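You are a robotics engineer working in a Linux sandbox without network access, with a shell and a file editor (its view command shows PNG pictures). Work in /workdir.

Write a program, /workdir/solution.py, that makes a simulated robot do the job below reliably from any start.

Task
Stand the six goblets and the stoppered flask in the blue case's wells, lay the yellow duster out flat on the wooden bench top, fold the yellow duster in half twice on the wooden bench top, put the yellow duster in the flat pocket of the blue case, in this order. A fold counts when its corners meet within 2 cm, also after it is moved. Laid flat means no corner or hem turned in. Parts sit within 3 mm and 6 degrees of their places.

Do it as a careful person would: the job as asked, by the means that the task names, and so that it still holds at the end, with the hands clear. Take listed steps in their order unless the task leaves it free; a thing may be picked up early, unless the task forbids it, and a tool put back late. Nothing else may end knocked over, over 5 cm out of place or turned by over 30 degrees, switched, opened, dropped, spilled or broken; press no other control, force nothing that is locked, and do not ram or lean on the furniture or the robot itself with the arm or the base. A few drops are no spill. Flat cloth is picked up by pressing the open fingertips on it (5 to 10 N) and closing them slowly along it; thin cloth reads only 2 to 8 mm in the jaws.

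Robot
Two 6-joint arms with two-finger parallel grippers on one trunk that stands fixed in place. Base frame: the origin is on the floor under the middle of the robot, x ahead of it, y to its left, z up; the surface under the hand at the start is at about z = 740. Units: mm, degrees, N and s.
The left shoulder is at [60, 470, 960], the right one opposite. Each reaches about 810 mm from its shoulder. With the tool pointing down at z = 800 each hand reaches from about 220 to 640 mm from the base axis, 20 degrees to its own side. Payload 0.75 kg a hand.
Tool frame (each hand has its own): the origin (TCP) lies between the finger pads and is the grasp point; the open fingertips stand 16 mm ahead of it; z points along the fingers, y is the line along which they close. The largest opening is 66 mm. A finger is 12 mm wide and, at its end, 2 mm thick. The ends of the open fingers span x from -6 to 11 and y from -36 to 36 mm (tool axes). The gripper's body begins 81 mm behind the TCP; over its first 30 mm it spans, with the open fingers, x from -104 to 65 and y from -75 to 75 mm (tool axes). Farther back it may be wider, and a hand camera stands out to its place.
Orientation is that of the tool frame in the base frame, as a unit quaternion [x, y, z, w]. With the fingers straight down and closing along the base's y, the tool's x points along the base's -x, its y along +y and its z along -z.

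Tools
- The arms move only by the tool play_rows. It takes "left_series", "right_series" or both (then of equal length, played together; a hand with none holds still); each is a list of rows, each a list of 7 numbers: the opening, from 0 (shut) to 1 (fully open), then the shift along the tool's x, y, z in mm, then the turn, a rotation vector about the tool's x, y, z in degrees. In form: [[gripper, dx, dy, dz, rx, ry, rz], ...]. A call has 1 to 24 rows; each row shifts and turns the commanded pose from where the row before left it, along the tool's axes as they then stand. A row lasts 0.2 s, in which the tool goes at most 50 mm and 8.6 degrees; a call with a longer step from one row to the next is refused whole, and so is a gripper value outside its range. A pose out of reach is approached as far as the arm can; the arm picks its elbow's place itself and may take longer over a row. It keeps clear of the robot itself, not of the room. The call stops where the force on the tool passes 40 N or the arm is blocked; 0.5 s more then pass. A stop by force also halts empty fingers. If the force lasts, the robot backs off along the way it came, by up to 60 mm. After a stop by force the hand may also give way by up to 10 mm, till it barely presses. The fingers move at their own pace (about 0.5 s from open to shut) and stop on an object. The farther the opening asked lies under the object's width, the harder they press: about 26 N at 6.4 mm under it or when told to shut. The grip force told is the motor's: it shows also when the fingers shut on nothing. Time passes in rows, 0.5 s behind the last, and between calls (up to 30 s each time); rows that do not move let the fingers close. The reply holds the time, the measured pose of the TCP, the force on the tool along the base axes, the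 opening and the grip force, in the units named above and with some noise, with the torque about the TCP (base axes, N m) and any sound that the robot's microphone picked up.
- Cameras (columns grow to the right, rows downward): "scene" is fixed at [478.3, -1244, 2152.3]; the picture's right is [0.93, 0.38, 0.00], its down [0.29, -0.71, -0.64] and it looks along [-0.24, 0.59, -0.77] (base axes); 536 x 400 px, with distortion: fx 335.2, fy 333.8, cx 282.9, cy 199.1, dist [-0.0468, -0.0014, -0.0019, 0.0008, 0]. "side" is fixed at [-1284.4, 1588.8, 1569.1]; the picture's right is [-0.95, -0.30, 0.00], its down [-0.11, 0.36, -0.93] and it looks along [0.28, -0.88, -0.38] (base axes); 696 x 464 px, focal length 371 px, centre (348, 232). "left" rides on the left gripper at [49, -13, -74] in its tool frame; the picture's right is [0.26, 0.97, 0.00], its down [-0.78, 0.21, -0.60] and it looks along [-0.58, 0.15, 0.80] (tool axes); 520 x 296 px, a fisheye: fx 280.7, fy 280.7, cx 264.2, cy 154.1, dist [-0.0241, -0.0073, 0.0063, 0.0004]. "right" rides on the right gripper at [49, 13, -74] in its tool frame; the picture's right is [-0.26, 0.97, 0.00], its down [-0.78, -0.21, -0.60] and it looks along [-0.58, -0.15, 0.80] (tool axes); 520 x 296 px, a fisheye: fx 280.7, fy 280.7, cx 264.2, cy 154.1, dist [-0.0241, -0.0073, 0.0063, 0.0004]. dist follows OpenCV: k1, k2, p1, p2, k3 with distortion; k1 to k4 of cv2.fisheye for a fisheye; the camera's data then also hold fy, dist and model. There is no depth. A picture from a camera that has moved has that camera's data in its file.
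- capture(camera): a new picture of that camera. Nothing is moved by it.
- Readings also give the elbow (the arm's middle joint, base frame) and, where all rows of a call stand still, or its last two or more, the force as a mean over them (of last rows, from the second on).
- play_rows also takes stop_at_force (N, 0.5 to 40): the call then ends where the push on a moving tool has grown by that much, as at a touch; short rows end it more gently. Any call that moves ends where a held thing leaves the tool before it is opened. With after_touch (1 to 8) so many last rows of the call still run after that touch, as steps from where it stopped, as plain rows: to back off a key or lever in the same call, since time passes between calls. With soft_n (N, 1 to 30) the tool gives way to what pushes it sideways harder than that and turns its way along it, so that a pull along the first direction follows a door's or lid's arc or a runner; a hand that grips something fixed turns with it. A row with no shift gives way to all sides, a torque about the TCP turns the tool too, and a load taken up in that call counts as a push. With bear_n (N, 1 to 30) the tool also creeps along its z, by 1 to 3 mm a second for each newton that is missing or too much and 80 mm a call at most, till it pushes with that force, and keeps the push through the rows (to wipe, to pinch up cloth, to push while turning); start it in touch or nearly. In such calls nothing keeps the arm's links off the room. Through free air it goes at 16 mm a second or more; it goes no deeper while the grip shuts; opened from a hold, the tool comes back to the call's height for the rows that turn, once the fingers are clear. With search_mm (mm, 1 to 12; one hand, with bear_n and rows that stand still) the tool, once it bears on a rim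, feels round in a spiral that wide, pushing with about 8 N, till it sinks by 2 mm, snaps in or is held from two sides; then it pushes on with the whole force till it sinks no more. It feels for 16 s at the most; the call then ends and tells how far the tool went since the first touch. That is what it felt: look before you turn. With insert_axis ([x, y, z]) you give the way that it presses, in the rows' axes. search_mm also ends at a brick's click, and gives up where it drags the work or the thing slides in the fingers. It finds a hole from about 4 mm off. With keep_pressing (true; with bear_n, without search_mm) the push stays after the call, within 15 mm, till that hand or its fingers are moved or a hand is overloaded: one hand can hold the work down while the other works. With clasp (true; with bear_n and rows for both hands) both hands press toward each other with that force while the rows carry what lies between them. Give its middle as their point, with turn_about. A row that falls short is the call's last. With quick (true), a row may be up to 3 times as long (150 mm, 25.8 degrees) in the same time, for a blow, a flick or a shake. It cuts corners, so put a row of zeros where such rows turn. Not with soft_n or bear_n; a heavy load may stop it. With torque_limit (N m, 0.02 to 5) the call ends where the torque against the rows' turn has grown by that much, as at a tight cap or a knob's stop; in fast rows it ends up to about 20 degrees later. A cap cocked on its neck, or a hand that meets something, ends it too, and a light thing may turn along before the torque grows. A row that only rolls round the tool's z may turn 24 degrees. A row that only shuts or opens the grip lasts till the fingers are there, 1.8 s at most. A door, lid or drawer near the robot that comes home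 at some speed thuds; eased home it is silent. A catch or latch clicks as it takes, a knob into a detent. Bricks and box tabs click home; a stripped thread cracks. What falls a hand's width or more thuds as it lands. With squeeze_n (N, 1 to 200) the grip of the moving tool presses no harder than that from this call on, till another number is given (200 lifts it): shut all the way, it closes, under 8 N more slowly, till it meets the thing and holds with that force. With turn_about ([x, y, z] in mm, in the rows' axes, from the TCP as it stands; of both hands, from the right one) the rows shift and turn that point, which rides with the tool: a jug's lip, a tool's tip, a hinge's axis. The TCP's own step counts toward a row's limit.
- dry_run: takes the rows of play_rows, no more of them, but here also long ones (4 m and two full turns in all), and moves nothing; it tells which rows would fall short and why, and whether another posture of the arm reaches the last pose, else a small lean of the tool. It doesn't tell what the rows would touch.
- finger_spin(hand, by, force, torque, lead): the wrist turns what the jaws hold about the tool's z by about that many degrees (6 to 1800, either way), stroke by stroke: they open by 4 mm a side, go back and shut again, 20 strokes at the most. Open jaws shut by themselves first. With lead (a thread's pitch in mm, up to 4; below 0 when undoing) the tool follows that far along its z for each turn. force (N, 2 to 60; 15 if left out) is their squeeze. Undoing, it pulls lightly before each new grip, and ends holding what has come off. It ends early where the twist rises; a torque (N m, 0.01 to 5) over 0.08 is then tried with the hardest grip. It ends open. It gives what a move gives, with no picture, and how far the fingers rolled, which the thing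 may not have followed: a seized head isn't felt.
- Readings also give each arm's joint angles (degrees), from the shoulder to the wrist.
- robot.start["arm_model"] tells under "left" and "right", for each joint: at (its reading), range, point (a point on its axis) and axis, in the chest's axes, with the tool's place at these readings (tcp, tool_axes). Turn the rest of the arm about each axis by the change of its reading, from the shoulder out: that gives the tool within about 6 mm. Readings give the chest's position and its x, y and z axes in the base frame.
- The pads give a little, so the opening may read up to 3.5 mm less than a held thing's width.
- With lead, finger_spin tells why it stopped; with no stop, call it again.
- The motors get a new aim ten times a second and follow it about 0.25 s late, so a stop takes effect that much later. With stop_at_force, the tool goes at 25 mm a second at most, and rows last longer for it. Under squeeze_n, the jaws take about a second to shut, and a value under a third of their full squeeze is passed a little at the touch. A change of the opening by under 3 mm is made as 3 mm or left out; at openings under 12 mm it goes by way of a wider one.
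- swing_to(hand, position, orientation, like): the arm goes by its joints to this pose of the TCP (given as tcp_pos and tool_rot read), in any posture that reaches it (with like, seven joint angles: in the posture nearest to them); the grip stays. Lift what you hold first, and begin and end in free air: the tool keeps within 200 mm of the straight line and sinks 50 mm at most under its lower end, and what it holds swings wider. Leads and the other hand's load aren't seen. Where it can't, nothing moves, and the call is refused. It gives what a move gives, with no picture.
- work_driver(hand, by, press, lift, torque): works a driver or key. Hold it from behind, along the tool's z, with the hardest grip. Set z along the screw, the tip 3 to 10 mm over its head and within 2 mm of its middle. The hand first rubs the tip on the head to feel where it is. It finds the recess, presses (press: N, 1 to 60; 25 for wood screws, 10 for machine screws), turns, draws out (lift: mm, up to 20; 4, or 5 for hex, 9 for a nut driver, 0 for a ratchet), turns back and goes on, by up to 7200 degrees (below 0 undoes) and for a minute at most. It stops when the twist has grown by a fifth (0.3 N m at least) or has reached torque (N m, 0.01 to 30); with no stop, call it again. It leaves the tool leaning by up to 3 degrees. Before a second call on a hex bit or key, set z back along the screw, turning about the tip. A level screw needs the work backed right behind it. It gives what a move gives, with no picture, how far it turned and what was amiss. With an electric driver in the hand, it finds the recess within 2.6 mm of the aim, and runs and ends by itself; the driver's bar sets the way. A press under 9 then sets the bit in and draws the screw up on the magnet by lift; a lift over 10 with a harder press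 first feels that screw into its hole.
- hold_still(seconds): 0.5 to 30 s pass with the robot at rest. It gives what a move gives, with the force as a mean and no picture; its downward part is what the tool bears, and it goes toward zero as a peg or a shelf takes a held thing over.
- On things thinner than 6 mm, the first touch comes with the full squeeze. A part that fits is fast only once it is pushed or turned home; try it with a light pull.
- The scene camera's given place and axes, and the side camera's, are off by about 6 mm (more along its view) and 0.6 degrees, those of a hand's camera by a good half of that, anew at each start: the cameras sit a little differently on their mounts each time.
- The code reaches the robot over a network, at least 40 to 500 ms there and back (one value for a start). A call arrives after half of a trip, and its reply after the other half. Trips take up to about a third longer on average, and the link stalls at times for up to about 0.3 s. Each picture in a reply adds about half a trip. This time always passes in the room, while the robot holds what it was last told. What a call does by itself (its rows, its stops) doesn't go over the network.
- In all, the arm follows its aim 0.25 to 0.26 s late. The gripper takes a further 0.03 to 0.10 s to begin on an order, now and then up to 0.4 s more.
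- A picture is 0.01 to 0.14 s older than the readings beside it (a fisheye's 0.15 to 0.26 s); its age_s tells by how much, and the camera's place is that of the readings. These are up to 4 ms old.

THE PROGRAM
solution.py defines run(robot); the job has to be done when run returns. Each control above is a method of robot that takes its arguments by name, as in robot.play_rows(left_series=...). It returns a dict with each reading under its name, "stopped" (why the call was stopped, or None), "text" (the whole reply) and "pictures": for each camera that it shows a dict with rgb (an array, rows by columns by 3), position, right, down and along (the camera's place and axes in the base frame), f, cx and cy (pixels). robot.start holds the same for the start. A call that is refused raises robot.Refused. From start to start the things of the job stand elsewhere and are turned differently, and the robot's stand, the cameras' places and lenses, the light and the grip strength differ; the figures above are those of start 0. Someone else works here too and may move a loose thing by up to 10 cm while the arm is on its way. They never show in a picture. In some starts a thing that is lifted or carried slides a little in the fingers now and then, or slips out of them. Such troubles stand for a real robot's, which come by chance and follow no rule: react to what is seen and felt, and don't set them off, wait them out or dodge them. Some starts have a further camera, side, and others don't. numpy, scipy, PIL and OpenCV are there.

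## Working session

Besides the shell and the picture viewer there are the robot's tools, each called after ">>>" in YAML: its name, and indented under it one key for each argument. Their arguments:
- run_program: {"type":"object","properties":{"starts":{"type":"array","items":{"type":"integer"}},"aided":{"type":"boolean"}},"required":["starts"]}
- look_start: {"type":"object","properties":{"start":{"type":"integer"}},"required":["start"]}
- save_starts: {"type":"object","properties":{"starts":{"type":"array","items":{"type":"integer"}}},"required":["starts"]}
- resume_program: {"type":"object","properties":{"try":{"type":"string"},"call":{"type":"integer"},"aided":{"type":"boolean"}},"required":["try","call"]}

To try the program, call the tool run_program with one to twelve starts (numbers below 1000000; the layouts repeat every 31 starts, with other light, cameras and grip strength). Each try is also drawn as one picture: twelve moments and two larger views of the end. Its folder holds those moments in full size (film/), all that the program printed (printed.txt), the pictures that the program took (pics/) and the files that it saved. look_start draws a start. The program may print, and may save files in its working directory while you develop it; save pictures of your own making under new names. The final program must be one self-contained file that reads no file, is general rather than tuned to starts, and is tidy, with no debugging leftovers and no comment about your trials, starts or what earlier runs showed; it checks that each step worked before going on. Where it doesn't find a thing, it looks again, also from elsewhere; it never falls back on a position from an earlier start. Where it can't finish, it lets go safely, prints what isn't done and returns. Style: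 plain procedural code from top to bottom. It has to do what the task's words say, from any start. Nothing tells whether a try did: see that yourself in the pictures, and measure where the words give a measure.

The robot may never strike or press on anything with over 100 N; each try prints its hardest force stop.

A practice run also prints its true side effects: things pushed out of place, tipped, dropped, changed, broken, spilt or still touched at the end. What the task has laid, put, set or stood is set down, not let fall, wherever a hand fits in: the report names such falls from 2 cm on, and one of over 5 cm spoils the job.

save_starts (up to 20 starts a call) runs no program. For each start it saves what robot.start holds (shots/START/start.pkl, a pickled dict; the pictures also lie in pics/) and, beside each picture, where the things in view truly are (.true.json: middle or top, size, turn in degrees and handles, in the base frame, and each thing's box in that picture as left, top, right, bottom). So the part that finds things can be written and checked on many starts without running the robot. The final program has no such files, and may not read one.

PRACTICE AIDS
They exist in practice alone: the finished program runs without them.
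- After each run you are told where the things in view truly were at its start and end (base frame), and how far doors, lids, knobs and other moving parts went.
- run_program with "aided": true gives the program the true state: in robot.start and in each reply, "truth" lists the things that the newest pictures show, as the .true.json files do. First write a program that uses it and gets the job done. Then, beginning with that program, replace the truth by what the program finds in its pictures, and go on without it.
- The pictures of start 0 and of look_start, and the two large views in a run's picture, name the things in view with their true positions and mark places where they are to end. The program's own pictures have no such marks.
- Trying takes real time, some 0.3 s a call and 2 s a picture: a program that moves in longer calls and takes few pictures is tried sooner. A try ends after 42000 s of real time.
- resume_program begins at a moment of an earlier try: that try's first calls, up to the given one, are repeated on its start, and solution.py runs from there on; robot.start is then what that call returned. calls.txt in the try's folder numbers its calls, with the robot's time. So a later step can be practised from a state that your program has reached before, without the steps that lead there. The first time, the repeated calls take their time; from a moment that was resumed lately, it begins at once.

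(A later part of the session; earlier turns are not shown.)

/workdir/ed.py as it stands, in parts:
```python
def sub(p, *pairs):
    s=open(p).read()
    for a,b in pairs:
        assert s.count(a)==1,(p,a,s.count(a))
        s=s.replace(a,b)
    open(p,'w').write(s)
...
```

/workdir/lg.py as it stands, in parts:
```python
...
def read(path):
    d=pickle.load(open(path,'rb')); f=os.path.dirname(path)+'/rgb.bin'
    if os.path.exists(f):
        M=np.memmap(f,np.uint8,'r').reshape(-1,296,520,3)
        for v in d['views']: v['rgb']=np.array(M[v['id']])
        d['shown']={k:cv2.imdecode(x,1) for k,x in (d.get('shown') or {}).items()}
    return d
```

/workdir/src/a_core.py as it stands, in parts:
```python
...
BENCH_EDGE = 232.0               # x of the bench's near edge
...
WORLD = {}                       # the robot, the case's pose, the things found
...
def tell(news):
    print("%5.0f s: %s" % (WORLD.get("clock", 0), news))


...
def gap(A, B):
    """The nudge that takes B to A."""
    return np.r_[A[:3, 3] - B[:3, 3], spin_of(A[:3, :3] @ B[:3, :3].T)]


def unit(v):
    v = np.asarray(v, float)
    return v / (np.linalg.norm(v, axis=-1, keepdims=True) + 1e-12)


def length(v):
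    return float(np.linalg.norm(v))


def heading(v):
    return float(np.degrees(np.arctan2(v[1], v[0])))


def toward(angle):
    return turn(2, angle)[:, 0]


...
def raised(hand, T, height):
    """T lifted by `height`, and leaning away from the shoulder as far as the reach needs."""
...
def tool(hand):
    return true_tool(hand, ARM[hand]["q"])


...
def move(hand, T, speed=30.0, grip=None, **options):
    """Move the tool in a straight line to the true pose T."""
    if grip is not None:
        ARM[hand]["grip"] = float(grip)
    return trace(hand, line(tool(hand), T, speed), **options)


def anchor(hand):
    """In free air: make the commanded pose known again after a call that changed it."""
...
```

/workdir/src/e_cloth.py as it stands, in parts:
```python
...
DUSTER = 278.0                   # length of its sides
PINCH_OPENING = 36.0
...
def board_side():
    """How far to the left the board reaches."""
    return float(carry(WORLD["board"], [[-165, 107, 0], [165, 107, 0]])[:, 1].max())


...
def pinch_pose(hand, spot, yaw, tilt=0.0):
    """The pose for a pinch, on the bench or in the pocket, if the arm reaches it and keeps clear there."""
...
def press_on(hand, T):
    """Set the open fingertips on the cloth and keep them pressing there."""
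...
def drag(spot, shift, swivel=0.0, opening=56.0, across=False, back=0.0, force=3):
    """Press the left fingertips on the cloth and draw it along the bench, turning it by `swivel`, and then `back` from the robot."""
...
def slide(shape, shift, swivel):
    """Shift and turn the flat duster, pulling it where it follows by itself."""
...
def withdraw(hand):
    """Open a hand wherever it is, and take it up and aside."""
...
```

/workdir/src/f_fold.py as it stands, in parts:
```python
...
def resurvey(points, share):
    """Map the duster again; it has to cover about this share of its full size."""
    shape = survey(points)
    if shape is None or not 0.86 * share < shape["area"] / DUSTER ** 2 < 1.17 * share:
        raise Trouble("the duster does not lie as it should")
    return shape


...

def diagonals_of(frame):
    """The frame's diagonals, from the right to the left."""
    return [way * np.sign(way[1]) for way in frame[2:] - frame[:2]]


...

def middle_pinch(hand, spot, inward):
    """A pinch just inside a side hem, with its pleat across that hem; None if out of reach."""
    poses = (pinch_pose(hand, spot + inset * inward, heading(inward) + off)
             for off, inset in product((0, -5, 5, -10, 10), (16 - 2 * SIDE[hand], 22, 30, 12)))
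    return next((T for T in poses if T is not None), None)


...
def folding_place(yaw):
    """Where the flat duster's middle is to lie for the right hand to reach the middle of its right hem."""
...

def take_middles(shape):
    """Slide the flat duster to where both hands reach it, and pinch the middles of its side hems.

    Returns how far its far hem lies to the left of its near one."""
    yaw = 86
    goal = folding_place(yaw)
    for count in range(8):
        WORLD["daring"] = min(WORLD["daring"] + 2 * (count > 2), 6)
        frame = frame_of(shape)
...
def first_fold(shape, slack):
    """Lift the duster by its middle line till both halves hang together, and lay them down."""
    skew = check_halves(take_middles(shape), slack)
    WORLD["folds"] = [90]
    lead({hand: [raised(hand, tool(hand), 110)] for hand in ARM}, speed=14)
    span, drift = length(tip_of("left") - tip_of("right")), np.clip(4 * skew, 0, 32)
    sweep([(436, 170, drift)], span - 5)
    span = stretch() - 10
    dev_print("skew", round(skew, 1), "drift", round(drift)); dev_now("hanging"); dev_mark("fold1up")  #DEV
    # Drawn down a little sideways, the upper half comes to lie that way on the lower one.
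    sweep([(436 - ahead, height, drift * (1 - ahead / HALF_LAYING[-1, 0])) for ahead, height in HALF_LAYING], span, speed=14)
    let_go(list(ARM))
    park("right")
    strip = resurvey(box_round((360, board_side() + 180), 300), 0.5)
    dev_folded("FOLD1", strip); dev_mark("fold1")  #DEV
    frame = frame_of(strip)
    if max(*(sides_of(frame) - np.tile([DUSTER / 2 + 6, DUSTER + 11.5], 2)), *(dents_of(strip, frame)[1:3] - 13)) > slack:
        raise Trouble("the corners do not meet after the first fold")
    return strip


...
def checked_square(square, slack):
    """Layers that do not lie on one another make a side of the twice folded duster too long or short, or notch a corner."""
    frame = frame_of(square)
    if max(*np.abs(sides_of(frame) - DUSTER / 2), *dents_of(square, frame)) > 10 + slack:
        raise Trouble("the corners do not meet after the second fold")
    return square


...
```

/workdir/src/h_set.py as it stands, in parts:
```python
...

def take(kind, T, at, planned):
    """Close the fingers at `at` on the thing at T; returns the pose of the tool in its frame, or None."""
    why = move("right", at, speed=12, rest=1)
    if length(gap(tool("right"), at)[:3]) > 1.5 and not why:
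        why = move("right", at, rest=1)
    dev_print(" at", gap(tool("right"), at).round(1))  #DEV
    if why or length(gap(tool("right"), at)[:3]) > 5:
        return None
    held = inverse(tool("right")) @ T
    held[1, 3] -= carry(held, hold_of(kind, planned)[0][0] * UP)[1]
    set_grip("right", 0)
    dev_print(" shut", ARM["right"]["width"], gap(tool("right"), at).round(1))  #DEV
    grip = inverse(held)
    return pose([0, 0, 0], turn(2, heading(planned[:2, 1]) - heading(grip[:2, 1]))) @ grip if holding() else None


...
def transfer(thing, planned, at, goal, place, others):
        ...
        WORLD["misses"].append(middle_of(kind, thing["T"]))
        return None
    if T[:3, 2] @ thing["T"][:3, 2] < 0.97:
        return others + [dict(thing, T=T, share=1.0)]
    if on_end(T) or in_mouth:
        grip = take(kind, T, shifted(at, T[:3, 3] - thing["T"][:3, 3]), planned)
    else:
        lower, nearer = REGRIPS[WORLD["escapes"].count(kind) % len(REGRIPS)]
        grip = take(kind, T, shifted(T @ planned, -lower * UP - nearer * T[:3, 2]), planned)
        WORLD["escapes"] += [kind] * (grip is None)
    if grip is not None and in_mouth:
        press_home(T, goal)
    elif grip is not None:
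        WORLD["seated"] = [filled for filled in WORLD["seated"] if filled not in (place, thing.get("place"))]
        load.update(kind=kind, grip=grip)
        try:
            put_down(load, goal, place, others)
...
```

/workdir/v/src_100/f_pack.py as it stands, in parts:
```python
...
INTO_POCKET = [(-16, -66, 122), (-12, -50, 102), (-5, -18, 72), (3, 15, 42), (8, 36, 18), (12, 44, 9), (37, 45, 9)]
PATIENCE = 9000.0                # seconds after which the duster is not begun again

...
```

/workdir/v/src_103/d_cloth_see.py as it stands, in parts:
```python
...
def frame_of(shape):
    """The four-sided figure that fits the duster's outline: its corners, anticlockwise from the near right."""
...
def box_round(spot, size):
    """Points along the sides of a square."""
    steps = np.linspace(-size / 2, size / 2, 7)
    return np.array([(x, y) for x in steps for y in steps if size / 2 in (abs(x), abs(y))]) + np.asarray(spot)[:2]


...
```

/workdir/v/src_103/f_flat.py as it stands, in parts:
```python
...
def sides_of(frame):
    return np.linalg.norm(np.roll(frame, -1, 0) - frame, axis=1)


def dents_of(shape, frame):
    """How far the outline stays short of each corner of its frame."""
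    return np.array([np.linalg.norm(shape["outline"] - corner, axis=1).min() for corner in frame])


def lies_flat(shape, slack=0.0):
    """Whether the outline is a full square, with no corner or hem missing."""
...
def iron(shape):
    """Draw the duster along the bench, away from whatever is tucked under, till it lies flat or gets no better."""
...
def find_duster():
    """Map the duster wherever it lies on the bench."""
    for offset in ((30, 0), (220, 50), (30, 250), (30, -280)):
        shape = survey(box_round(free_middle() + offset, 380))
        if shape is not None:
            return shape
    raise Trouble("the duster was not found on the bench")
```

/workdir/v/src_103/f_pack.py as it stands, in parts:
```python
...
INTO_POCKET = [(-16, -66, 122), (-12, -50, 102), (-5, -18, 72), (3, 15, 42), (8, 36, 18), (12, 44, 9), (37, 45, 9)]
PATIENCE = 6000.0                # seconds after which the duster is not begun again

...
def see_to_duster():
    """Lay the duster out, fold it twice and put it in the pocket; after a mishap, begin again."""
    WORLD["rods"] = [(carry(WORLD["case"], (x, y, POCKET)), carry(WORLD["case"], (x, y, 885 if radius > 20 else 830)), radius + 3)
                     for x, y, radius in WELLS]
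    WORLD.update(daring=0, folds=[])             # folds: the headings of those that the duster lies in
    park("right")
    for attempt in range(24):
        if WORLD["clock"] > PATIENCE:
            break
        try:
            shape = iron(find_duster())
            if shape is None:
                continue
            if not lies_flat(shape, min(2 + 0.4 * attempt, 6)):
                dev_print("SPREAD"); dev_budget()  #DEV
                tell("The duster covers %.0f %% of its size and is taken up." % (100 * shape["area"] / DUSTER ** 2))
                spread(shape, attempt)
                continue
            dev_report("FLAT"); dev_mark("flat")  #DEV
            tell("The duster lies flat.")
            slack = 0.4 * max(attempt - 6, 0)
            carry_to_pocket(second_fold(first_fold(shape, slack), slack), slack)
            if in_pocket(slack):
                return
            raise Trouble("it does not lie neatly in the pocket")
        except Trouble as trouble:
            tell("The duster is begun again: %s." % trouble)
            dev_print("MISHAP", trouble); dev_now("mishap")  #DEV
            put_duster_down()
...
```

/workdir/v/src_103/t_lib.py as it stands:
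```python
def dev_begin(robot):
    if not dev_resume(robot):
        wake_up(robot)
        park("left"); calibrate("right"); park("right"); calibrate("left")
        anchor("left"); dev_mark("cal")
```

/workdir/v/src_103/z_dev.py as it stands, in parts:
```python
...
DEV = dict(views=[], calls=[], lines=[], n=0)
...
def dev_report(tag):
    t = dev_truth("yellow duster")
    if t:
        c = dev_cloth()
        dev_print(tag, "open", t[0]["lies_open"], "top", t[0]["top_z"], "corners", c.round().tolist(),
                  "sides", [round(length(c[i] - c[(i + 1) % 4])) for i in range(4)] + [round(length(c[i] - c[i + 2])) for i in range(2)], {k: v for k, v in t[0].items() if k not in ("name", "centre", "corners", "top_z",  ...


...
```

```bash
cd /workdir && cp -r src v/src_104 && cat > v/e105.py <<'E'
from ed import sub
import re
s=open('src/f_fold.py').read()
a=s.index('def diagonals_of'); b=s.index('def middle_pinch')
s=s[:a]+s[b:]
new='''def diagonals_of(shape):
    """The flat duster's two diagonals, each from the right to the left, the shorter one first."""
    frame = frame_of(shape)
    ways = [unit(way) * (1 if way[1] > 0 else -1) for way in frame[2:] - frame[:2]]
    return sorted((way * np.ptp(shape["outline"] @ way) for way in ways), key=length)


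def pull_square(shape):
    """Wrinkles shorten a diagonal of the flat duster and skew its folds. Pin one end of it, and stroke the other outward."""
    way, longer = diagonals_of(shape)
    wanting = length(longer) - length(way)
    for _ in range(5 if wanting > 7 else 0):
        middle = frame_of(shape).mean(0)
        swivel = np.clip(50 - heading(way), -60, 60)
        goal = np.maximum(folding_place(86), (365, board_side() + (195 if abs(swivel) > 15 else 170)))
        pins = [middle - reach * unit(way) for reach in (128, 140)]
        poses = [pinch_pose("right", pin, 80) for pin in pins if pin[0] > BENCH_EDGE + 25 and 30 < heading(way) < 75]
        T = next((T for T in poses if T is not None), None)
        if T is not None:
            press_on("right", T)
            drag(middle + 122 * unit(way), min(14 + 1.6 * wanting, 40) * unit(way), opening=PINCH_OPENING, force=5)
            move("right", raised("right", tool("right"), 45), speed=16)
            anchor("right")
            withdraw("right")
            tell("The duster has been pulled square, by %.0f mm along a diagonal." % wanting)
            return resurvey(box_round(middle, 330), 0.95)
        if abs(swivel) < 15 and length(goal - middle) < 15:
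            break
        slide(shape, goal - middle, swivel)
        shape = resurvey(box_round(goal, 330), 0.95)
        way = max(diagonals_of(shape), key=lambda other: abs(other @ toward(heading(way) + 0.7 * swivel)[:2]))
        dev_report("SLID %.0f" % heading(way))  #DEV
    return shape


'''
s=s.replace('def take_middles(shape):',new+'def take_middles(shape):')
open('src/f_fold.py','w').write(s)
sub('src/f_fold.py',
 ('np.tile([DUSTER / 2 + 6, DUSTER + 11.5], 2)), *(dents_of(strip, frame)[1:3] - 13)) > slack','np.tile([DUSTER / 2 + 6, DUSTER + 11], 2)), *(dents_of(strip, frame)[1:3] - 10.5)) > slack'),
 ('if max(*np.abs(sides_of(frame) - DUSTER / 2), *dents_of(square, frame)) > 10 + slack:','if max(*(np.abs(sides_of(frame) - DUSTER / 2) - (10, 8.5, 10, 10)), *(dents_of(square, frame) - (10, 8.5, 10, 10))) > slack:'))
sub('src/f_pack.py',
 ('PATIENCE = 6000.0 ','PATIENCE = 9000.0 '),
 ('''    for attempt in range(24):
        if WORLD["clock"] > PATIENCE:
            break
        try:
            shape = iron(find_duster())
            if shape is None:
                continue
            if not lies_flat(shape, min(2 + 0.4 * attempt, 6)):''','''    for attempt in range(40):
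        if WORLD["clock"] > PATIENCE:
            break
        try:
            shape, uneven = iron(find_duster()), min(2 + 0.4 * attempt, 5)
            if shape is not None and lies_flat(shape, uneven):
                shape = iron(pull_square(shape))
            if shape is None:
                continue
            if not lies_flat(shape, uneven):'''),
 ('slack = 0.4 * max(attempt - 6, 0)','slack = 8 * max(WORLD["clock"] / PATIENCE - 0.5, attempt / 40 - 0.5, 0)'))
sub('src/h_set.py',
 ('def take(kind, T, at, planned):','def take(kind, T, at, planned, within=5.0):'),
 ('length(gap(tool("right"), at)[:3]) > 5:\n        return None','length(gap(tool("right"), at)[:3]) > within:\n        return None'),
 ('- nearer * T[:3, 2]), planned)','- nearer * T[:3, 2]), planned, 5 + 1.5 * lower)'))
E
cp v/e105.py e105.py && python3 e105.py && rm e105.py && sed -n '/^def spread/,/^def sides_of/p;/^def take_heap/,/^def swing_paths/p;/^def take_third_corner/,/^def held_line/p' src/f_flat.py; grep -n '"daring"' src/*.py
```

```text
def take_heap(shape, attempt):
    """Pinch the cloth well inside the place that stands out farthest; after a miss, nearer to its middle."""
    for count in range(4):
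        way = shape["outline"][np.argmax(np.linalg.norm(shape["outline"] - shape["middle"], axis=1))] - shape["middle"]
        best = shape["middle"] + max(length(way) - 80 - 20 * count, 0) * unit(way)
        spots = map_points(np.argwhere(shape["patch"])[::53])
        spots = spots[np.argsort([length(spot - best) + 4 * max(26 - depth_in(shape, spot), 0) for spot in spots])]
        poses = (pinch_pose("left", spot, nearest_yaw("left", spot, heading(way) + twist + 45 * attempt + 70 * count))
                 for spot, twist in product(spots[spots[:, 0] > BENCH_EDGE + 22], (0, 45, 90)))
        T = next((T for T in poses if T is not None), None)
        if T is None:
            raise Trouble("the duster lies out of reach")
        if pinch("left", T):
            return
        let_go(["left"])
        shape = find_duster()
    raise Trouble("the pinches missed")


def open_square(shape, crease):
    """Undo the second fold, which runs along `crease`: lift the upper half, and draw the strip out on the bench."""
    for _ in range(3):
        yaw = nearest_yaw("left", free_middle(), crease)
        T = pinch_pose("left", shape["middle"], yaw)
        if T is None or shape["area"] > 0.31 * DUSTER ** 2 or sides_of(frame_of(shape)).max() > 0.7 * DUSTER:
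            break
        if pinch("left", T):
            lead({"left": [raised("left", T, 250)]})
            lead({"left": [leaning("left", free_middle() + (ahead - 130) * toward(crease + 90)[:2], height, yaw)
                           for ahead, height in [(0, 270), *(0.85 * LAYING)]]})
        let_go(["left"])
        shape = find_duster()
        dev_folded("opened", shape)  #DEV
    return shape


def take_upper_layer(strip):
    """Pinch the once folded duster on its middle line, where the lower layer lies flat and so stays behind."""
    frame = frame_of(strip)
    along = unit(max(frame[1] - frame[0], frame[2] - frame[1], key=length))
    spots = [strip["middle"] + side * off * along for off in (70, 50, 30, 0) for side in (1, -1)]
    poses = (pinch_pose("left", spot, nearest_yaw("left", spot, heading(along) + 90)) for spot in spots if depth_in(strip, spot) > 55)
    T = next((T for T in poses if T is not None), None)
    return T is not None and pinch("left", T)


def take_duster(shape, attempt):
    """Get the duster to hang open from the left hand, undoing the folds that it has been given."""
    folds, WORLD["folds"] = WORLD["folds"], []
    if len(folds) > 1:
        shape = open_square(shape, folds[1])
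    if not (folds and take_upper_layer(shape)):
        take_heap(shape, attempt)


def swing_paths(hand, T, q):
def take_third_corner(span):
    """The duster hangs doubled between opposite corners: draw it onto the bench over the near edge, and move the left
    hand to the upper of the two corners that trail. Tells whether it holds there."""
    y = board_side() + 45
    stations = [(200, 300, 225, 300), (200, 150, 225, 150), (300, 135, 330, 125), (400, 60, 490, 45)]
    lead({"right": [held_at("right", (x, y), height, 85) for x, height, _, _ in stations],
          "left": [held_at("left", (far, y + np.sqrt((span - 12) ** 2 - (far - x) ** 2)), height, -90)
                   for x, _, far, height in stations]}, speed=22)
    dev_now("draped")  #DEV
    let_go(["left"], rise=110)
    lead({"right": [held_at("right", (428, y - 30), 70, 85, 48)]})     # this takes up the hem's slack and makes room
    for inset in (INSET, INSET + 14):
        shape = shape_from(glance(box_round((BENCH_EDGE + 95, y + 165), 210), twist=45))
        dev_shape(shape, None, "glance")  #DEV
        if shape is None or shape["doubtful"].mean() > 0.9:
            return False
        misfit, angle, tip = trailing_corner(shape)
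        dev_print("apex", tip.round(), angle, "slack", round(misfit, 1)); dev_report("")  #DEV
        spot = tip + turn(2, angle)[:2, :2] @ inset
        poses = (pinch_pose("left", spot, angle + off, tilt) for off, tilt in product((0, -7, 7, 14), (0, 8, 14, 20)))
        T = next((T for T in poses if T is not None
                  and min(hands_apart("left", raised("left", T, up)) for up in range(0, 180, 34)) > 18), None)
        dev_print("third", spot.round(), T is not None and stance(T).round(), round(depth_in(shape, spot)))  #DEV
        if misfit > 5 or T is None or depth_in(shape, spot) < 22 or spot[0] < BENCH_EDGE + 25:
            return False
        if pinch("left", T):
            return True
        let_go(["left"], rise=110)
    return False


def held_line(span, x, height, aside=0.0):
def spread(shape, attempt):
    """Hand over hand, get hold of two neighbouring corners, and lay the duster out by them.

    Held by a corner and by a hem beside the opposite one, it hangs doubled with a third corner standing out alone."""
    take_duster(shape, attempt)
    take_lowest("right", False)
    by_hem, spans = True, []
    for _ in range(7):
        let_go(["left"], rise=40)
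        park("left")
        dev_mark("corner")  #DEV
        if take_lowest("left", True, by_hem):
            if take_third_corner(stretch()) and 0.58 * DUSTER < hang() < 0.9 * DUSTER:
                dev_now("hung")  #DEV
                lay_flat()
                return park("right")
            by_hem = False       # from this hold it would hang the same way again
        else:
            spans.append(length(tip_of("left") - tip_of("right")))
            if len(spans) > 1 and max(spans[-2:]) < 0.81 * DUSTER:
                raise Trouble("it keeps hanging doubled")
            let_go(["right"], rise=40)
            park("right")
            take_lowest("right", True)
            by_hem = True
    raise Trouble("no two neighbouring corners were found")


def sides_of(frame):
src/a_core.py:274:    WORLD.update({"robot": robot, "misses": [], "escapes": [], "seated": [], "in vain": [], "daring": 0})
src/c_room.py:58:    leaflet = np.maximum(215 + 4 * WORLD["daring"] + 0.36 * (b[:, 2] - BENCH) - b[:, 0], np.abs(b[:, 1] + 93) - 225)
src/e_cloth.py:113:    if T is None or T[2, 2] > -0.7 or clearance(hand, shifted(T, (4 if packed else -4) * UP), PINCH_OPENING) < 7 - WORLD["daring"]:
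src/f_fold.py:73:    for daring, (aside, margin), x in product(range(WORLD["daring"], 7, 2), ((56, 25), (46, 15)), range(395, 305, -5)):
src/f_fold.py:74:        WORLD["daring"] = daring
src/f_fold.py:122:        WORLD["daring"] = min(WORLD["daring"] + 2 * (count > 2), 6)
src/h_set.py:65:    return max(before - 9 * (not is_upright(thing["T"])) - min(WORLD["daring"], 4), after - 3)
src/h_set.py:134:                    more, at = best_turn(T, hold, turns, before, rods, 2 - WORLD["daring"])
src/h_set.py:596:        WORLD["daring"] = min(2 * searches, 6)       # so much less room is then asked for round a fallen thing
src/z_dev.py:103:    WORLD.update(world); WORLD["robot"] = robot; WORLD.setdefault("board", WORLD["case"]); WORLD.setdefault("misses", []); WORLD.setdefault("seated", []); WORLD.setdefault("in vain", []); WORLD.setdefault("daring", 0)
```

```bash
cd /workdir && cat src/t_fold1.py src/t_cloth.py build.sh; sed -n 85,112p src/z_dev.py; grep -n "MARK flat" runs/104_start{218,130,211}/log.txt; ls runs/104_start218 | head -20
```

```text
def main(robot):
    dev_begin(robot)
    park("right")
    first_fold(find_duster())

def main(robot):
    dev_begin(robot)
    DEV["budget"] = 3
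    park("right")
    see_to_duster()
    dev_print("CLOTH DONE")
#!/bin/bash
# build.sh TESTFILE [MARK.pkl ...] : development build (the mark that fits robot.start is used)
cd /workdir; cat src/[a-s]_*.py src/z_dev.py src/t_lib.py src/$1.py > solution.py; shift
if [ -n "$1" ]; then echo "RESUME = []" >> solution.py; fi
for m in "$@"; do echo "RESUME.append('$(base64 -w0 $m)')" >> solution.py; python3 -c "import pickle;print('$m call',pickle.load(open('$m','rb'))[0])"; done
python3 -c "import solution"


def dev_mark(name):
    take_readings(WORLD["robot"].play_rows(left_series=still_rows("left", 1)))
    dev_print("MARK", name, "call", DEV["n"])
    pickle.dump((DEV["n"], ARM, {k: v for k, v in WORLD.items() if k not in ("robot", "views")}), open("mark_%s.pkl" % name, "wb"))


def dev_resume(robot):
    if not RESUME:
        return False
    import base64
    marks = [pickle.loads(base64.b64decode(m)) for m in RESUME]
    def off(m):
        if "left_tcp_pos" not in robot.start: return 0
        return sum(length(chain(h, m[1][h]["q"])[0][:3, 3] - robot.start[h + "_tcp_pos"]) for h in ARM)
    DEV["n"], arm, world = min(marks, key=off)
    for h in ARM: ARM[h].update(arm[h])
    WORLD.update(world); WORLD["robot"] = robot; WORLD.setdefault("board", WORLD["case"]); WORLD.setdefault("misses", []); WORLD.setdefault("seated", []); WORLD.setdefault("in vain", []); WORLD.setdefault("daring", 0)
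    if "left_tcp_pos" in robot.start:
        take_readings(robot.start)
        for h in ARM:
            if np.abs(ARM[h]["q"] - arm[h]["q"]).max() > 0.5: ARM[h].update(anchored=False, command=chain(h, ARM[h]["q"])[0], grip=0.0 if ARM[h]["width"] < 10 else FULL); anchor(h)
    if "lens" not in ARM["left"]: v = snap("left"); ARM["left"]["lens"] = {k: v[k] for k in ("f", "fy", "cx", "cy", "dist")}; DEV["views"].clear()
    return True


def dev_scene():
runs/104_start218/log.txt:45:[125 236s] MARK flat call 125
runs/104_start130/log.txt:46:[123 269s] MARK flat call 123
runs/104_start130/log.txt:111:[237 521s] MARK flat call 237
runs/104_start211/log.txt:46:[128 292s] MARK flat call 128
calls.txt
film
film.png
log.pkl
log.txt
mark_atend2.pkl
mark_corner.pkl
mark_flat.pkl
mark_fold1.pkl
mark_fold1up.pkl
mark_fold2.pkl
pics
printed.txt
rgb.bin
solution.py
```

```bash
cd /workdir && cat > src/t_pull.py <<'E'

def main(robot):
    dev_begin(robot)
    global second_fold

    def stop(*args):
        raise SystemError("dev end")

    second_fold = stop
    DEV["until"] = 560
    see_to_duster()
E
./build.sh t_pull runs/104_start218/mark_flat.pkl; cat src/t_lib.py
```

```text
runs/104_start218/mark_flat.pkl call 125


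def dev_begin(robot):
    if not dev_resume(robot):
        wake_up(robot)
        park("left"); calibrate("right"); park("right"); calibrate("left")
        anchor("left"); dev_mark("cal")
```

>>> resume_program:
  try: "104_start218"
  call: 125

```text
start 218: the program ran to its end; ended at 562 s after 156 calls; force stops 0; side effects: duster is still touched; picture: runs/105_start218/film.png
truly, at the start (base frame, mm): small goblet middle [306.0, -279.0, 782.0], turned 85.0 degrees; small goblet middle [332.0, -335.0, 782.0], turned 36.0 degrees; small goblet middle [401.0, -325.0, 782.0], turned -32.0 degrees; small goblet middle [515.0, -308.0, 782.0], turned -166.0 degrees; small goblet middle [401.0, -255.0, 782.0], turned -5.0 degrees; small goblet middle [467.0, -230.0, 782.0], turned 77.0 degrees; engraved flask middle [555.0, -225.0, 805.0], turned -90.0 degrees; flask stopper middle [560.0, -310.0, 773.0], turned -90.0 degrees; yellow duster middle [497.0, 329.0, 756.0], its own corners [[417.0, 279.0, 741.0], [420.0, 354.0, 750.0], [600.0, 387.0, 741.0], [507.0, 237.0, 747.0]], 28% lying open; wooden bench top top [630.0, 60.0, 740.0], turned 90.0 degrees; flat pocket of the blue case top [384.0, -67.0, 756.0], turned 90.0 degrees; goblet set board middle [445.0, -160.0, 753.0], turned -90.0 degrees; blue presentation case middle [445.0, -67.0, 767.0], turned -90.0 degrees; goblet set leaflet middle [799.0, -155.0, 873.0], turned -87.0 degrees
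truly, at the end (base frame, mm): small goblet middle [306.0, -279.0, 782.0], turned 85.0 degrees; small goblet middle [332.0, -335.0, 782.0], turned 36.0 degrees; small goblet middle [401.0, -325.0, 782.0], turned -32.0 degrees; small goblet middle [515.0, -308.0, 782.0], turned -166.0 degrees; small goblet middle [401.0, -255.0, 782.0], turned -5.0 degrees; small goblet middle [467.0, -230.0, 782.0], turned 77.0 degrees; engraved flask middle [555.0, -225.0, 805.0], turned -90.0 degrees; yellow duster middle [395.0, 227.0, 743.0], its own corners [[280.0, 369.0, 741.0], [258.0, 97.0, 741.0], [528.0, 89.0, 741.0], [518.0, 365.0, 741.0]], 94% lying open; wooden bench top top [630.0, 60.0, 740.0], turned 90.0 degrees; flat pocket of the blue case top [384.0, -67.0, 756.0], turned 90.0 degrees; blue presentation case middle [445.0, -67.0, 767.0], turned -90.0 degrees; goblet set board middle [445.0, -160.0, 753.0], turned -90.0 degrees
  389 s: The duster has been pulled square, by 8 mm along a diagonal.
  394 s: The duster lies flat.
  444 s: The duster is begun again: a pinch missed.
  495 s: The duster lies flat.
k")
                      ^^^^^^^^^^^^^^^^^^^^^^^^^^^^^^
SystemError: dev clock
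```

```bash
cd /workdir; cut -c1-230 runs/105_start218/log.txt | grep -v "^\[[0-9]* [0-9]*s\]   hem\|travel" | head -150
```

```text
[129 246s] map view 0 n 1 area 72367.0 open []
[129 246s] flat? 72367 sides [265. 269. 273. 264.] dents [4.5 3.4 2.7 0.5] hollow 3.9 doubt 0
[129 246s] lack 22 at [ 139. -139.] way -43 ends 51
[132 254s] drag [333. 298.] [-45.  51.] 0 miss [ 9.6 -7.5 -4.1 -1.3 -2.   0.7] [ 7.  -6.2 10.2]
[133 256s]  then [ 6.3 -3.  -4.  -2.1 -2.6  0.8] [ 6.5 -3.8  9.3]
[137 263s] map view 1 n 1 area 76432.0 open []
[137 263s] flat? 76432 sides [277. 272. 281. 279.] dents [8.1 4.4 4.  4.2] hollow 6.0 doubt 0
[137 263s] lack 12 at [ 132. -146.] way -50 ends 124
[140 273s] drag [442. 176.] [ 54. -55.] 0 miss [ 2.6 -0.1 -3.6  0.  -0.4 -0.2] [-14.   11.2   7.5]
[144 280s] map view 2 n 1 area 74125.0 open []
[144 280s] flat? 74125 sides [267. 270. 274. 272.] dents [4.7 3.9 2.9 1.9] hollow 4.5 doubt 0
[144 280s] flat? 74125 sides [267. 270. 274. 272.] dents [4.7 3.9 2.9 1.9] hollow 4.5 doubt 0
[147 290s] drag [344. 282.] [82. 64.] -60 miss [ 1.8 -3.4 -4.4  0.  -0.5 -0.4] [-6.5  1.5  5.9]
[155 310s] map view 4 n 2 area 71149.0 open []
[158 320s] drag [339. 210.] [-38.  89.] -52 miss [ 7.1 -8.9 -3.3 -1.4 -2.   0.1] [ 6.6 -6.5  8.9]
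[159 321s]  then [ 6.8 -5.8 -2.8 -2.1 -3.  -0.3] [ 5.5 -7.   7.4]
[167 340s] map view 6 n 2 area 68339.0 open []
[171 352s] drag [382. 164.] [-57. -11.] -25 miss [12.8 -3.5 -3.4 -1.5 -1.7 -0.1] [ 7.2 -4.2 10.1]
[172 354s]  then [ 2.9 -7.4 -2.6 -2.6 -2.5 -0.7] [ 7.  -5.4  3.3]
[176 360s] map view 7 n 1 area 75276.0 open []
[180 369s] pinch right [326. 145. 744.] yaw 80 tilt 28 down [ 1.9  6.2  2.2  1.3 -0.3 -0.2] [ -7.8 -16.2   9.1]
[183 376s] drag [430. 373.] [11. 24.] 0 miss [ 3.8 -6.3 -4.2 -0.8 -0.8  0.2] [-6.3 -0.8  7.7]
[184 377s]  then [ 8.2 -3.2 -4.  -0.6 -1.9 -0.2] [ 2.1 -2.   9.8]
[193 393s] map view 8 n 1 area 73919.0 open []
[193 393s] flat? 73919 sides [270. 269. 274. 273.] dents [6.8 1.  5.4 4.7] hollow 6.8 doubt 0
[193 393s] flat? 73919 sides [270. 269. 274. 273.] dents [6.8 1.  5.4 4.7] hollow 6.8 doubt 0
[194 394s] MARK flat call 194
[194 394s] frame [[301.0, 96.0], [552.0, 195.0], [471.0, 452.0], [215.0, 355.0]] goal [394. 222.] skew 10.5
[199 406s] drag [447. 199.] [-24. -71.] -22 miss [ 5.1  0.8 -3.9  0.2 -0.5  0.1] [-9.4  9.8  7.2]
[200 408s]  then [ 3.9 -6.  -3.3 -0.6 -1.2 -0.3] [ 7.6 -4.7  0.6]
[204 413s] map view 9 n 1 area 74204.0 open []
[204 413s] frame [[258.0, 70.0], [531.0, 95.0], [514.0, 370.0], [250.0, 343.0]] goal [394. 222.] skew 8.1
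[207 419s] hems right view 10 [144.  nan]  tilt 30
[207 419s] aim right shift -9.6 extra 3.0 size 270 nan
[210 424s] hems left view 11 [135.6 134.9]  tilt 0
[210 424s] aim left shift 1.1 extra 0.0 size 270 270.5
[213 428s] pinch right [386.  99. 744.] yaw -268 tilt 28 down [ 2.   4.1  2.3  1.1 -0.4 -0.5] [ -9.9 -14.7   9.4]
[216 433s] pinch left [381. 343. 744.] yaw -87 tilt 0 down [ 0.9 -1.9 -4.3 -0.3 -0.2  0.3] [-1.3  1.2 10.5]
[219 438s]  width 1.8
[222 444s]  width 0.0
[222 444s] MISHAP a pinch missed
[232 461s] map view 12 n 1 area 67949.0 open []
[232 461s] flat? 67949 sides [268. 270. 238. 264.] dents [10.8  4.4  0.8  0.5] hollow 8.8 doubt 0
[232 461s] lack 35 at [132. 146.] way 12 ends -23
[235 470s] drag [473. 246.] [119.  26.] 0 miss [ 0.7 -5.  -3.9 -0.6 -0.2  0.1] [-14.7   4.1   7.3]
[236 472s]  then [ 6.5 -0.7 -3.  -0.9 -1.3  0. ] [11.6 -4.4 -2.3]
[240 479s] map view 13 n 1 area 74698.0 open []
[240 479s] flat? 74698 sides [269. 273. 283. 266.] dents [ 5.4  1.9 10.4  3. ] hollow 7.3 doubt 0
[240 479s] lack 15 at [-148.  129.] way 106 ends 125
[243 487s] drag [473. 335.] [-24.  81.] 0 miss [ 9.8 -7.4 -3.7 -0.5 -2.4 -0.3] [ 8.3 -3.3 10.5]
[244 489s]  then [ 7.8  1.1 -2.7 -0.6 -3.7 -0.3] [ 8.3 -3.5  3.7]
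[248 494s] map view 14 n 1 area 76423.0 open []
[248 494s] flat? 76423 sides [272. 276. 278. 277.] dents [5.8 4.  5.6 5. ] hollow 4.1 doubt 0
[248 494s] flat? 76423 sides [272. 276. 278. 277.] dents [5.8 4.  5.6 5. ] hollow 4.1 doubt 0
[248 494s] flat? 76423 sides [272. 276. 278. 277.] dents [5.8 4.  5.6 5. ] hollow 4.1 doubt 0
[248 494s] flat? 76423 sides [272. 276. 278. 277.] dents [5.8 4.  5.6 5. ] hollow 4.1 doubt 0
[249 495s] MARK flat call 249
[249 495s] frame [[336.0, 183.0], [608.0, 178.0], [621.0, 454.0], [342.0, 460.0]] goal [394. 222.] skew 2.2
[253 507s] drag [408. 234.] [-86. -95.] -2 miss [ 2.7 -3.5 -3.8 -0.5 -0.   0.5] [-3.5  6.2  6.8]
[258 518s] map view 15 n 1 area 75546.0 open []
[258 518s] frame [[267.0, 109.0], [543.0, 121.0], [540.0, 393.0], [268.0, 385.0]] goal [394. 222.] skew 5.5
[262 526s] drag [400. 163.] [-17. -30.] -4 miss [ 4.   0.1 -4.1 -0.  -0.5 -0.5] [-6.8  8.7  8.4]
[266 532s] map view 16 n 1 area 75189.0 open []
[266 532s] frame [[250.0, 89.0], [523.0, 85.0], [535.0, 361.0], [266.0, 366.0]] goal [394. 222.] skew 5.8
[269 538s] hems right view 17 [138.8 137.5]  tilt 28
[269 538s] aim right shift -3.5 extra 3.0 size 271 276.3
[272 543s] hems left view 18 [137.6 135. ]  tilt 0
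[272 543s] aim left shift -0.1 extra 0.0 size 271 272.6
[275 547s] pinch right [385. 105. 744.] yaw 87 tilt 28 down [ 3.1  4.   2.2  1.  -0.4 -0.3] [ -8.  -12.6   9.5]
[278 552s] pinch left [399. 349. 744.] yaw -93 tilt 0 down [ 1.7 -0.1 -4.3  0.2 -0.4 -0.4] [-0.9  0.7 10.5]
[281 562s]  width 2.1
[281 562s] tion.py", line 3470, in main | File "solution.py", line 2190, in see_to_duster | File "solution.py", line 1929, in first_fold | File "solution.py", line 1892, in take_middles | File "solution.py", line 1281, in pinch | 
[281 562s] real time 491 MB 196 cpu 4
```

```bash
cd /workdir && cat v/top.py; sed -n 1,158p src/d_cloth_see.py; grep -h "real time" runs/104_start*/log.txt; ls -l --time-style=full-iso runs/104_start*/printed.txt runs/103_start*/printed.txt | awk '{print $7,$9}' | sort
```

```text
# top.py RUN_startS:N[,N..] ... : bird's-eye crops round the yellow patch of the N-th last left pictures
import sys,glob,os,cv2,json,numpy as np
sys.path.insert(0,'/workdir')
from mont import montage
def proj(j,P):
    R=np.array([j['right'],j['down'],j['along']]); c=(P-np.array(j['position']))@R.T
    r=np.hypot(c[...,0],c[...,1]); th=np.arctan2(r,c[...,2]); k=j['dist']
    d=th*(1+k[0]*th**2+k[1]*th**4+k[2]*th**6+k[3]*th**8)/np.maximum(r,1e-9)
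    return (c[...,0]*d*j['f']+j['cx']).astype(np.float32),(c[...,1]*d*j['fy']+j['cy']).astype(np.float32)
def crop(f,half=110,px=1.6):
    im=cv2.imread(f); j=json.load(open(f[:-3]+'json'))
    def warp(x0,y0,h,s,z):
        x,y=np.meshgrid(np.arange(x0+h,x0-h,-1/s),np.arange(y0+h,y0-h,-1/s),indexing='ij')
        u,v=proj(j,np.stack([x,y,z+0*x],-1)); return cv2.remap(im,u,v,cv2.INTER_CUBIC),x,y
    w,x,y=warp(450,250,520,0.4,745)
    b,g,r=[w[...,i].astype(float) for i in range(3)]
    m=((g>1.6*b)&(g>110)&(g>0.7*r)&(r>g)).astype(np.uint8)
    m=cv2.morphologyEx(m,cv2.MORPH_OPEN,np.ones((13,13)))
    if not m.any(): return warp(400,300,half,px,745)[0]
    x0,y0=x[m>0].mean(),y[m>0].mean()
    return warp(x0,y0,half,px,760 if y0<40 else 744)[0]
if __name__=='__main__':
    ims=[];lab=[];cols=0
    for a in sys.argv[2:]:
        run,ns=a.split(':'); ns=ns.split(','); cols=max(cols,len(ns))
        fs=sorted(glob.glob(f'runs/{run}/pics/*_left.png'),key=lambda f:int(os.path.basename(f).split('_')[0]))
        for n in ns:
            h=float(sys.argv[1]); ims.append(crop(fs[-int(n)],h,130/h)); lab.append(run[-3:]+' '+os.path.basename(fs[-int(n)])[:-9])
    montage(ims,min(cols,6),'v/o.png',1,lab)


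# ---------------------------------------------------------------- seeing the duster

MAP_ORIGIN = np.array([130.0, -260.0])
MAP_SHAPE = (690, 1060)
HEM = np.arange(-140, 141, 10.0)         # places along the two hems that meet in the hanging duster's lowest corner
LEVELS = np.arange(10, 91, 10.0)         # heights over that corner


def yellowness(view):
    """Over 1 where a pixel shows the duster, about 0 on the bench."""
    r, g, b = np.moveaxis(cv2.GaussianBlur(view["image"], (0, 0), 0.7) + 6, -1, 0)
    hue = np.log(g / b) - 0.9 * np.log(r / g)
    wood = (np.abs(hue - 0.08) < 0.17) & (r > 1.1 * g) & (g > 1.1 * b) & (g > 60) & (r < 255)
    base, redness = (np.median(hue[wood]), np.median((r / g)[wood])) if wood.sum() > 500 else (0.06, 1.22)
    unclipped = np.where(r > 255, np.maximum(r, np.minimum(g, 240) * redness), r)
    score = (np.log(g / b) - 0.9 * np.log(unclipped / g) - base) / 0.2
    score = np.maximum(score, np.where(b < 0.96 * g, (g - 238) / 15, 0))
    return np.where((r > 0.95 * g) & (g > 35), np.minimum(score, 2), 0).astype(np.float32)


def yellowness_on_bench(view):
    """As yellowness, but also where glare makes the duster pale."""
    r, g, b = np.moveaxis(cv2.GaussianBlur(view["image"], (0, 0), 0.7), -1, 0)
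    pale = np.clip(1 + (1.035 - r / (g + 1)) / 0.05, 0, 2) * (g > 200) * (r > 0.95 * g) * (b < 0.9 * g)
    return np.maximum(yellowness(view), pale).astype(np.float32)


def map_points(cells):
    return np.asarray(cells, float) + MAP_ORIGIN


def bench_map(view, z=BENCH + 1, slant=1.5):
    """The picture's yellowness on a 1 mm map of the level z; nan where it does not show."""
    x, y = MAP_ORIGIN
    grid = level_grid(x, x + MAP_SHAPE[0], y, y + MAP_SHAPE[1], z, 1.0)
    pixels = project(view, grid)
    score = np.where(ARM[view["hand"]]["fingers"], np.nan, yellowness_on_bench(view))
    flat = sample(score, pixels, np.nan)
    eye = view["T"][:3, 3]
    flat[np.hypot(grid[..., 0] - eye[0], grid[..., 1] - eye[1]) > slant * (eye[2] - z)] = np.nan
    return flat


def largest_patch(mask):
    """The largest joined part of a mask, with its holes filled."""
    contours, _ = cv2.findContours(mask.astype(np.uint8), cv2.RETR_EXTERNAL, cv2.CHAIN_APPROX_NONE)
    patch = np.zeros(mask.shape, np.uint8)
    if contours:
        cv2.drawContours(patch, [max(contours, key=cv2.contourArea)], -1, 1, -1)
    return patch > 0


def outline_of(patch):
    """Points 1 mm apart round a patch of the map, anticlockwise."""
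    contour = max(cv2.findContours(patch.astype(np.uint8), cv2.RETR_EXTERNAL, cv2.CHAIN_APPROX_NONE)[0], key=len)
    points = gaussian_filter1d(map_points(contour[:, 0, ::-1]), 1.0, axis=0, mode="wrap")
    if np.sum(points[:, 0] * np.roll(points[:, 1], -1) - points[:, 1] * np.roll(points[:, 0], -1)) < 0:
        points = points[::-1]
    points = np.vstack([points, points[:1]])
    run = np.r_[0, np.cumsum(np.linalg.norm(np.diff(points, axis=0), axis=1))]
    return np.stack([np.interp(np.arange(0, run[-1], 1.0), run, column) for column in points.T], 1)


def cross2(a, b):
    return a[..., 0] * b[..., 1] - a[..., 1] * b[..., 0]


def fit_line(points):
    """A point on the line through points, and its direction."""
    return points.mean(0), np.linalg.svd(points - points.mean(0), full_matrices=False)[2][0]


def shape_from(flat):
    """The duster as a map shows it, or None."""
    patch = largest_patch(cv2.morphologyEx((np.nan_to_num(flat) > 1).astype(np.uint8), cv2.MORPH_OPEN, disk(1)))
    if patch.sum() < 1500:
        return None
    outline = outline_of(patch)
    cells = np.rint(outline - MAP_ORIGIN).astype(int)
    doubtful = grown(np.isnan(flat) & ~patch, 3)[cells[:, 0], cells[:, 1]]
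    return dict(patch=patch, outline=outline, doubtful=doubtful, area=float(patch.sum()),
                middle=map_points(np.argwhere(patch).mean(0)))


def depth_in(shape, spot):
    """How far inside the duster's outline a spot lies."""
    return cv2.pointPolygonTest(shape["outline"].astype(np.float32), (float(spot[0]), float(spot[1])), True)


def frame_of(shape):
    """The four-sided figure that fits the duster's outline: its corners, anticlockwise from the near right."""
    points = shape["outline"][~shape["doubtful"] & (shape["outline"][:, 0] > BENCH_EDGE + 6)]
    corners = cv2.boxPoints(cv2.minAreaRect(shape["outline"].astype(np.float32))).astype(float)
    corners = corners[np.argsort([(heading(c - corners.mean(0)) + 180) % 360 for c in corners])]
    for reach in (22, 10, 5):
        lines = []
        for a, b in zip(corners, np.roll(corners, -1, 0)):
            along = (points - a) @ (b - a) / length(b - a) ** 2
            near = points[(along > 0.1) & (along < 0.9) & (np.abs(cross2(unit(b - a), points - a)) < reach)]
            lines.append(fit_line(near) if len(near) > 0.3 * length(b - a) else (a, unit(b - a)))
        corners = np.array([p + u * cross2(q - p, v) / cross2(u, v) for (p, u), (q, v) in zip(lines[-1:] + lines, lines)])
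    return corners


def box_round(spot, size):
    """Points along the sides of a square."""
    steps = np.linspace(-size / 2, size / 2, 7)
    return np.array([(x, y) for x in steps for y in steps if size / 2 in (abs(x), abs(y))]) + np.asarray(spot)[:2]


def overhead(points, twist):
    """The pose from which the left camera shows most of these places of the bench, as much from above as it can."""
    arm, points = ARM["left"], np.c_[points, np.full(len(points), BENCH)]
    free = cv2.distanceTransform(np.pad(~arm["fingers"], 1).astype(np.uint8), cv2.DIST_L2, 3)[1:-1, 1:-1]
    middle, plans = (points.min(0) + points.max(0)) / 2, []
    for distance, slant, lean, swing in product(range(280, 581, 60), (24, 34, 44), (0, 10, 20, 30), range(-twist, twist + 1, 45)):
        R = aimed(bearing("left", middle), lean) @ turn(2, swing) @ turn(1, slant)
        sight = R @ turn(2, -15) @ turn(1, -slant) @ UP
        T = pose(middle - distance * sight - R @ arm["mount"][:3, 3], R)
        shown = np.minimum(sample(free, project(arm["lens"], points, T @ arm["mount"])), 8).mean() / 8
        plans.append((distance / 60 + lean / 6 + abs(swing) / 90 - 100 * shown, T))
    for _, T in sorted(plans, key=lambda plan: plan[0]):
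        if (reachable("left", T) and length((T[:3, 3] - shoulder("left"))[:2]) > 215
                and clearance("left", T, FULL) > 30 and hands_apart("left", T) > 60):
            return T
    raise Trouble("the left camera cannot be brought over the duster")


def glance(points, twist=135):
    """A map from one picture of these places."""
    go("left", overhead(points, twist), grip=FULL, rest=2)
    return bench_map(snap("left"))


def survey(points):
    """Map the duster, which is expected within these places; from one picture if that can show all of its outline."""
    maps = []
    for count in range(4):
        maps.append(glance(points))
        maps.sort(key=lambda flat: -np.sum(flat > 1))
        flat, shape = maps[0], shape_from(maps[0])
        for other in maps[1:] if shape is not None and shape["doubtful"].sum() > 5 else ():
            flat = np.where(np.isnan(flat), other, flat)
            shape = shape_from(flat)
        if shape is None or shape["doubtful"].sum() < 6:
            break
        hidden = shape["outline"][shape["doubtful"]]
        if count == 0:
            points = shape["outline"] + (25 + 25 * shape["doubtful"][:, None]) * unit(shape["outline"] - shape["middle"])
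            points = points[::20]
        else:
            points = box_round(hidden[np.argsort(np.linalg.norm(hidden - hidden[0], axis=1))[len(hidden) // 3]], 220)
    dev_shape(shape, flat)  #DEV
    return shape


[286 430s] real time 568 MB 145 cpu 44
[384 854s] real time 2195 MB 209 cpu 11
[404 876s] real time 3247 MB 209 cpu 14
[375 849s] real time 2109 MB 206 cpu 11
[306 672s] real time 1834 MB 208 cpu 9
[344 637s] real time 1736 MB 207 cpu 10
[260 590s] real time 1690 MB 205 cpu 8
[308 603s] real time 1595 MB 205 cpu 9
[447 851s] real time 1132 MB 150 cpu 227
[374 859s] real time 2315 MB 210 cpu 13
[388 853s] real time 2131 MB 202 cpu 10
[355 856s] real time 2545 MB 213 cpu 14
02:14:56.161121873 runs/103_start219/printed.txt
02:18:45.773132850 runs/103_start220/printed.txt
02:19:13.049134154 runs/103_start223/printed.txt
02:20:18.037137260 runs/103_start217/printed.txt
02:24:37.285149654 runs/103_start213/printed.txt
02:44:28.429206598 runs/103_start215/printed.txt
02:58:42.653247436 runs/103_start221/printed.txt
03:03:21.197260752 runs/103_start216/printed.txt
03:16:38.877298886 runs/103_start218/printed.txt
03:26:32.673327273 runs/103_start212/printed.txt
03:37:25.149358466 runs/103_start222/printed.txt
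03:55:31.541410402 runs/103_start214/printed.txt
04:03:48.538005252 runs/104_start126/printed.txt
04:22:41.340226467 runs/104_start219/printed.txt
04:31:14.621512855 runs/104_start218/printed.txt
04:32:44.545517153 runs/104_start209/printed.txt
04:32:52.189517519 runs/104_start211/printed.txt
04:34:22.933521857 runs/104_start208/printed.txt
04:38:57.553534986 runs/104_start204/printed.txt
04:39:19.263840966 runs/104_start223/printed.txt
04:41:19.113541753 runs/104_start130/printed.txt
04:43:12.867671513 runs/104_start222/printed.txt
04:46:59.981558049 runs/104_start3/printed.txt
04:58:46.593591829 runs/104_start202/printed.txt
```

```bash
cd /workdir && cat > e.py <<'E'
from ed import sub
sub('src/f_fold.py',
 ('''    wanting = length(longer) - length(way)
    for _ in range(5 if wanting > 7 else 0):
''','''    wanting = length(longer) - length(way)
    if wanting < 7:
        return shape
    for _ in range(5):
'''),
 ('''            tell("The duster has been pulled square, by %.0f mm along a diagonal." % wanting)
            return resurvey(box_round(middle, 330), 0.95)''','''            tell("A diagonal of the duster was %.0f mm short and has been pulled out." % wanting)
            return iron(resurvey(box_round(middle, 330), 0.95))'''),
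 ('''        dev_report("SLID %.0f" % heading(way))  #DEV
    return shape''','''        dev_report("SLID %.0f" % heading(way))  #DEV
    return iron(shape)'''),
 ('min(14 + 1.6 * wanting, 40)','min(20 + 1.4 * wanting, 40)'))
sub('src/f_pack.py',
 ('PATIENCE = 9000.0 ','PATIENCE = 7000.0 '),
 ('shape = iron(pull_square(shape))','shape = pull_square(shape)'),
 ('slack = 8 * max(WORLD["clock"] / PATIENCE - 0.5, attempt / 40 - 0.5, 0)','slack = 10 * max(WORLD["clock"] / PATIENCE - 0.6, attempt / 40 - 0.6, 0)'))
E
python3 e.py && rm e.py && python3 final.py && cp solution.py v/final_106.py && cp -r src v/src_106 && sed -n '/^def diagonals_of/,/^def take_middles/p;/^def see_to_duster/,/^# ---/p' solution.py
```

```text
unused: ['gripper_body']
twice: set()
  3169  21266 155681 solution.py
0
def diagonals_of(shape):
    """The flat duster's two diagonals, each from the right to the left, the shorter one first."""
    frame = frame_of(shape)
    ways = [unit(way) * (1 if way[1] > 0 else -1) for way in frame[2:] - frame[:2]]
    return sorted((way * np.ptp(shape["outline"] @ way) for way in ways), key=length)


def pull_square(shape):
    """Wrinkles shorten a diagonal of the flat duster and skew its folds. Pin one end of it, and stroke the other outward."""
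    way, longer = diagonals_of(shape)
    wanting = length(longer) - length(way)
    if wanting < 7:
        return shape
    for _ in range(5):
        middle = frame_of(shape).mean(0)
        swivel = np.clip(50 - heading(way), -60, 60)
        goal = np.maximum(folding_place(86), (365, board_side() + (195 if abs(swivel) > 15 else 170)))
        pins = [middle - reach * unit(way) for reach in (128, 140)]
        poses = [pinch_pose("right", pin, 80) for pin in pins if pin[0] > BENCH_EDGE + 25 and 30 < heading(way) < 75]
        T = next((T for T in poses if T is not None), None)
        if T is not None:
            press_on("right", T)
            drag(middle + 122 * unit(way), min(20 + 1.4 * wanting, 40) * unit(way), opening=PINCH_OPENING, force=5)
            move("right", raised("right", tool("right"), 45), speed=16)
            anchor("right")
            withdraw("right")
            tell("A diagonal of the duster was %.0f mm short and has been pulled out." % wanting)
            return iron(resurvey(box_round(middle, 330), 0.95))
        if abs(swivel) < 15 and length(goal - middle) < 15:
            break
        slide(shape, goal - middle, swivel)
        shape = resurvey(box_round(goal, 330), 0.95)
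        way = max(diagonals_of(shape), key=lambda other: abs(other @ toward(heading(way) + 0.7 * swivel)[:2]))
    return iron(shape)


def take_middles(shape):
def see_to_duster():
    """Lay the duster out, fold it twice and put it in the pocket; after a mishap, begin again."""
    WORLD["rods"] = [(carry(WORLD["case"], (x, y, POCKET)), carry(WORLD["case"], (x, y, 885 if radius > 20 else 830)), radius + 3)
                     for x, y, radius in WELLS]
    WORLD.update(daring=0, folds=[])             # folds: the headings of those that the duster lies in
    park("right")
    for attempt in range(40):
        if WORLD["clock"] > PATIENCE:
            break
        try:
            shape, uneven = iron(find_duster()), min(2 + 0.4 * attempt, 5)
            if shape is not None and lies_flat(shape, uneven):
                shape = pull_square(shape)
            if shape is None:
                continue
            if not lies_flat(shape, uneven):
                tell("The duster covers %.0f %% of its size and is taken up." % (100 * shape["area"] / DUSTER ** 2))
                spread(shape, attempt)
                continue
            tell("The duster lies flat.")
            slack = 10 * max(WORLD["clock"] / PATIENCE - 0.6, attempt / 40 - 0.6, 0)
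            carry_to_pocket(second_fold(first_fold(shape, slack), slack), slack)
            if in_pocket(slack):
                return
            raise Trouble("it does not lie neatly in the pocket")
        except Trouble as trouble:
            tell("The duster is begun again: %s." % trouble)
            put_duster_down()
    raise Trouble("the duster has been begun too often")


# ---------------------------------------------------------------- seeing the goblets, the flask and its stopper
```

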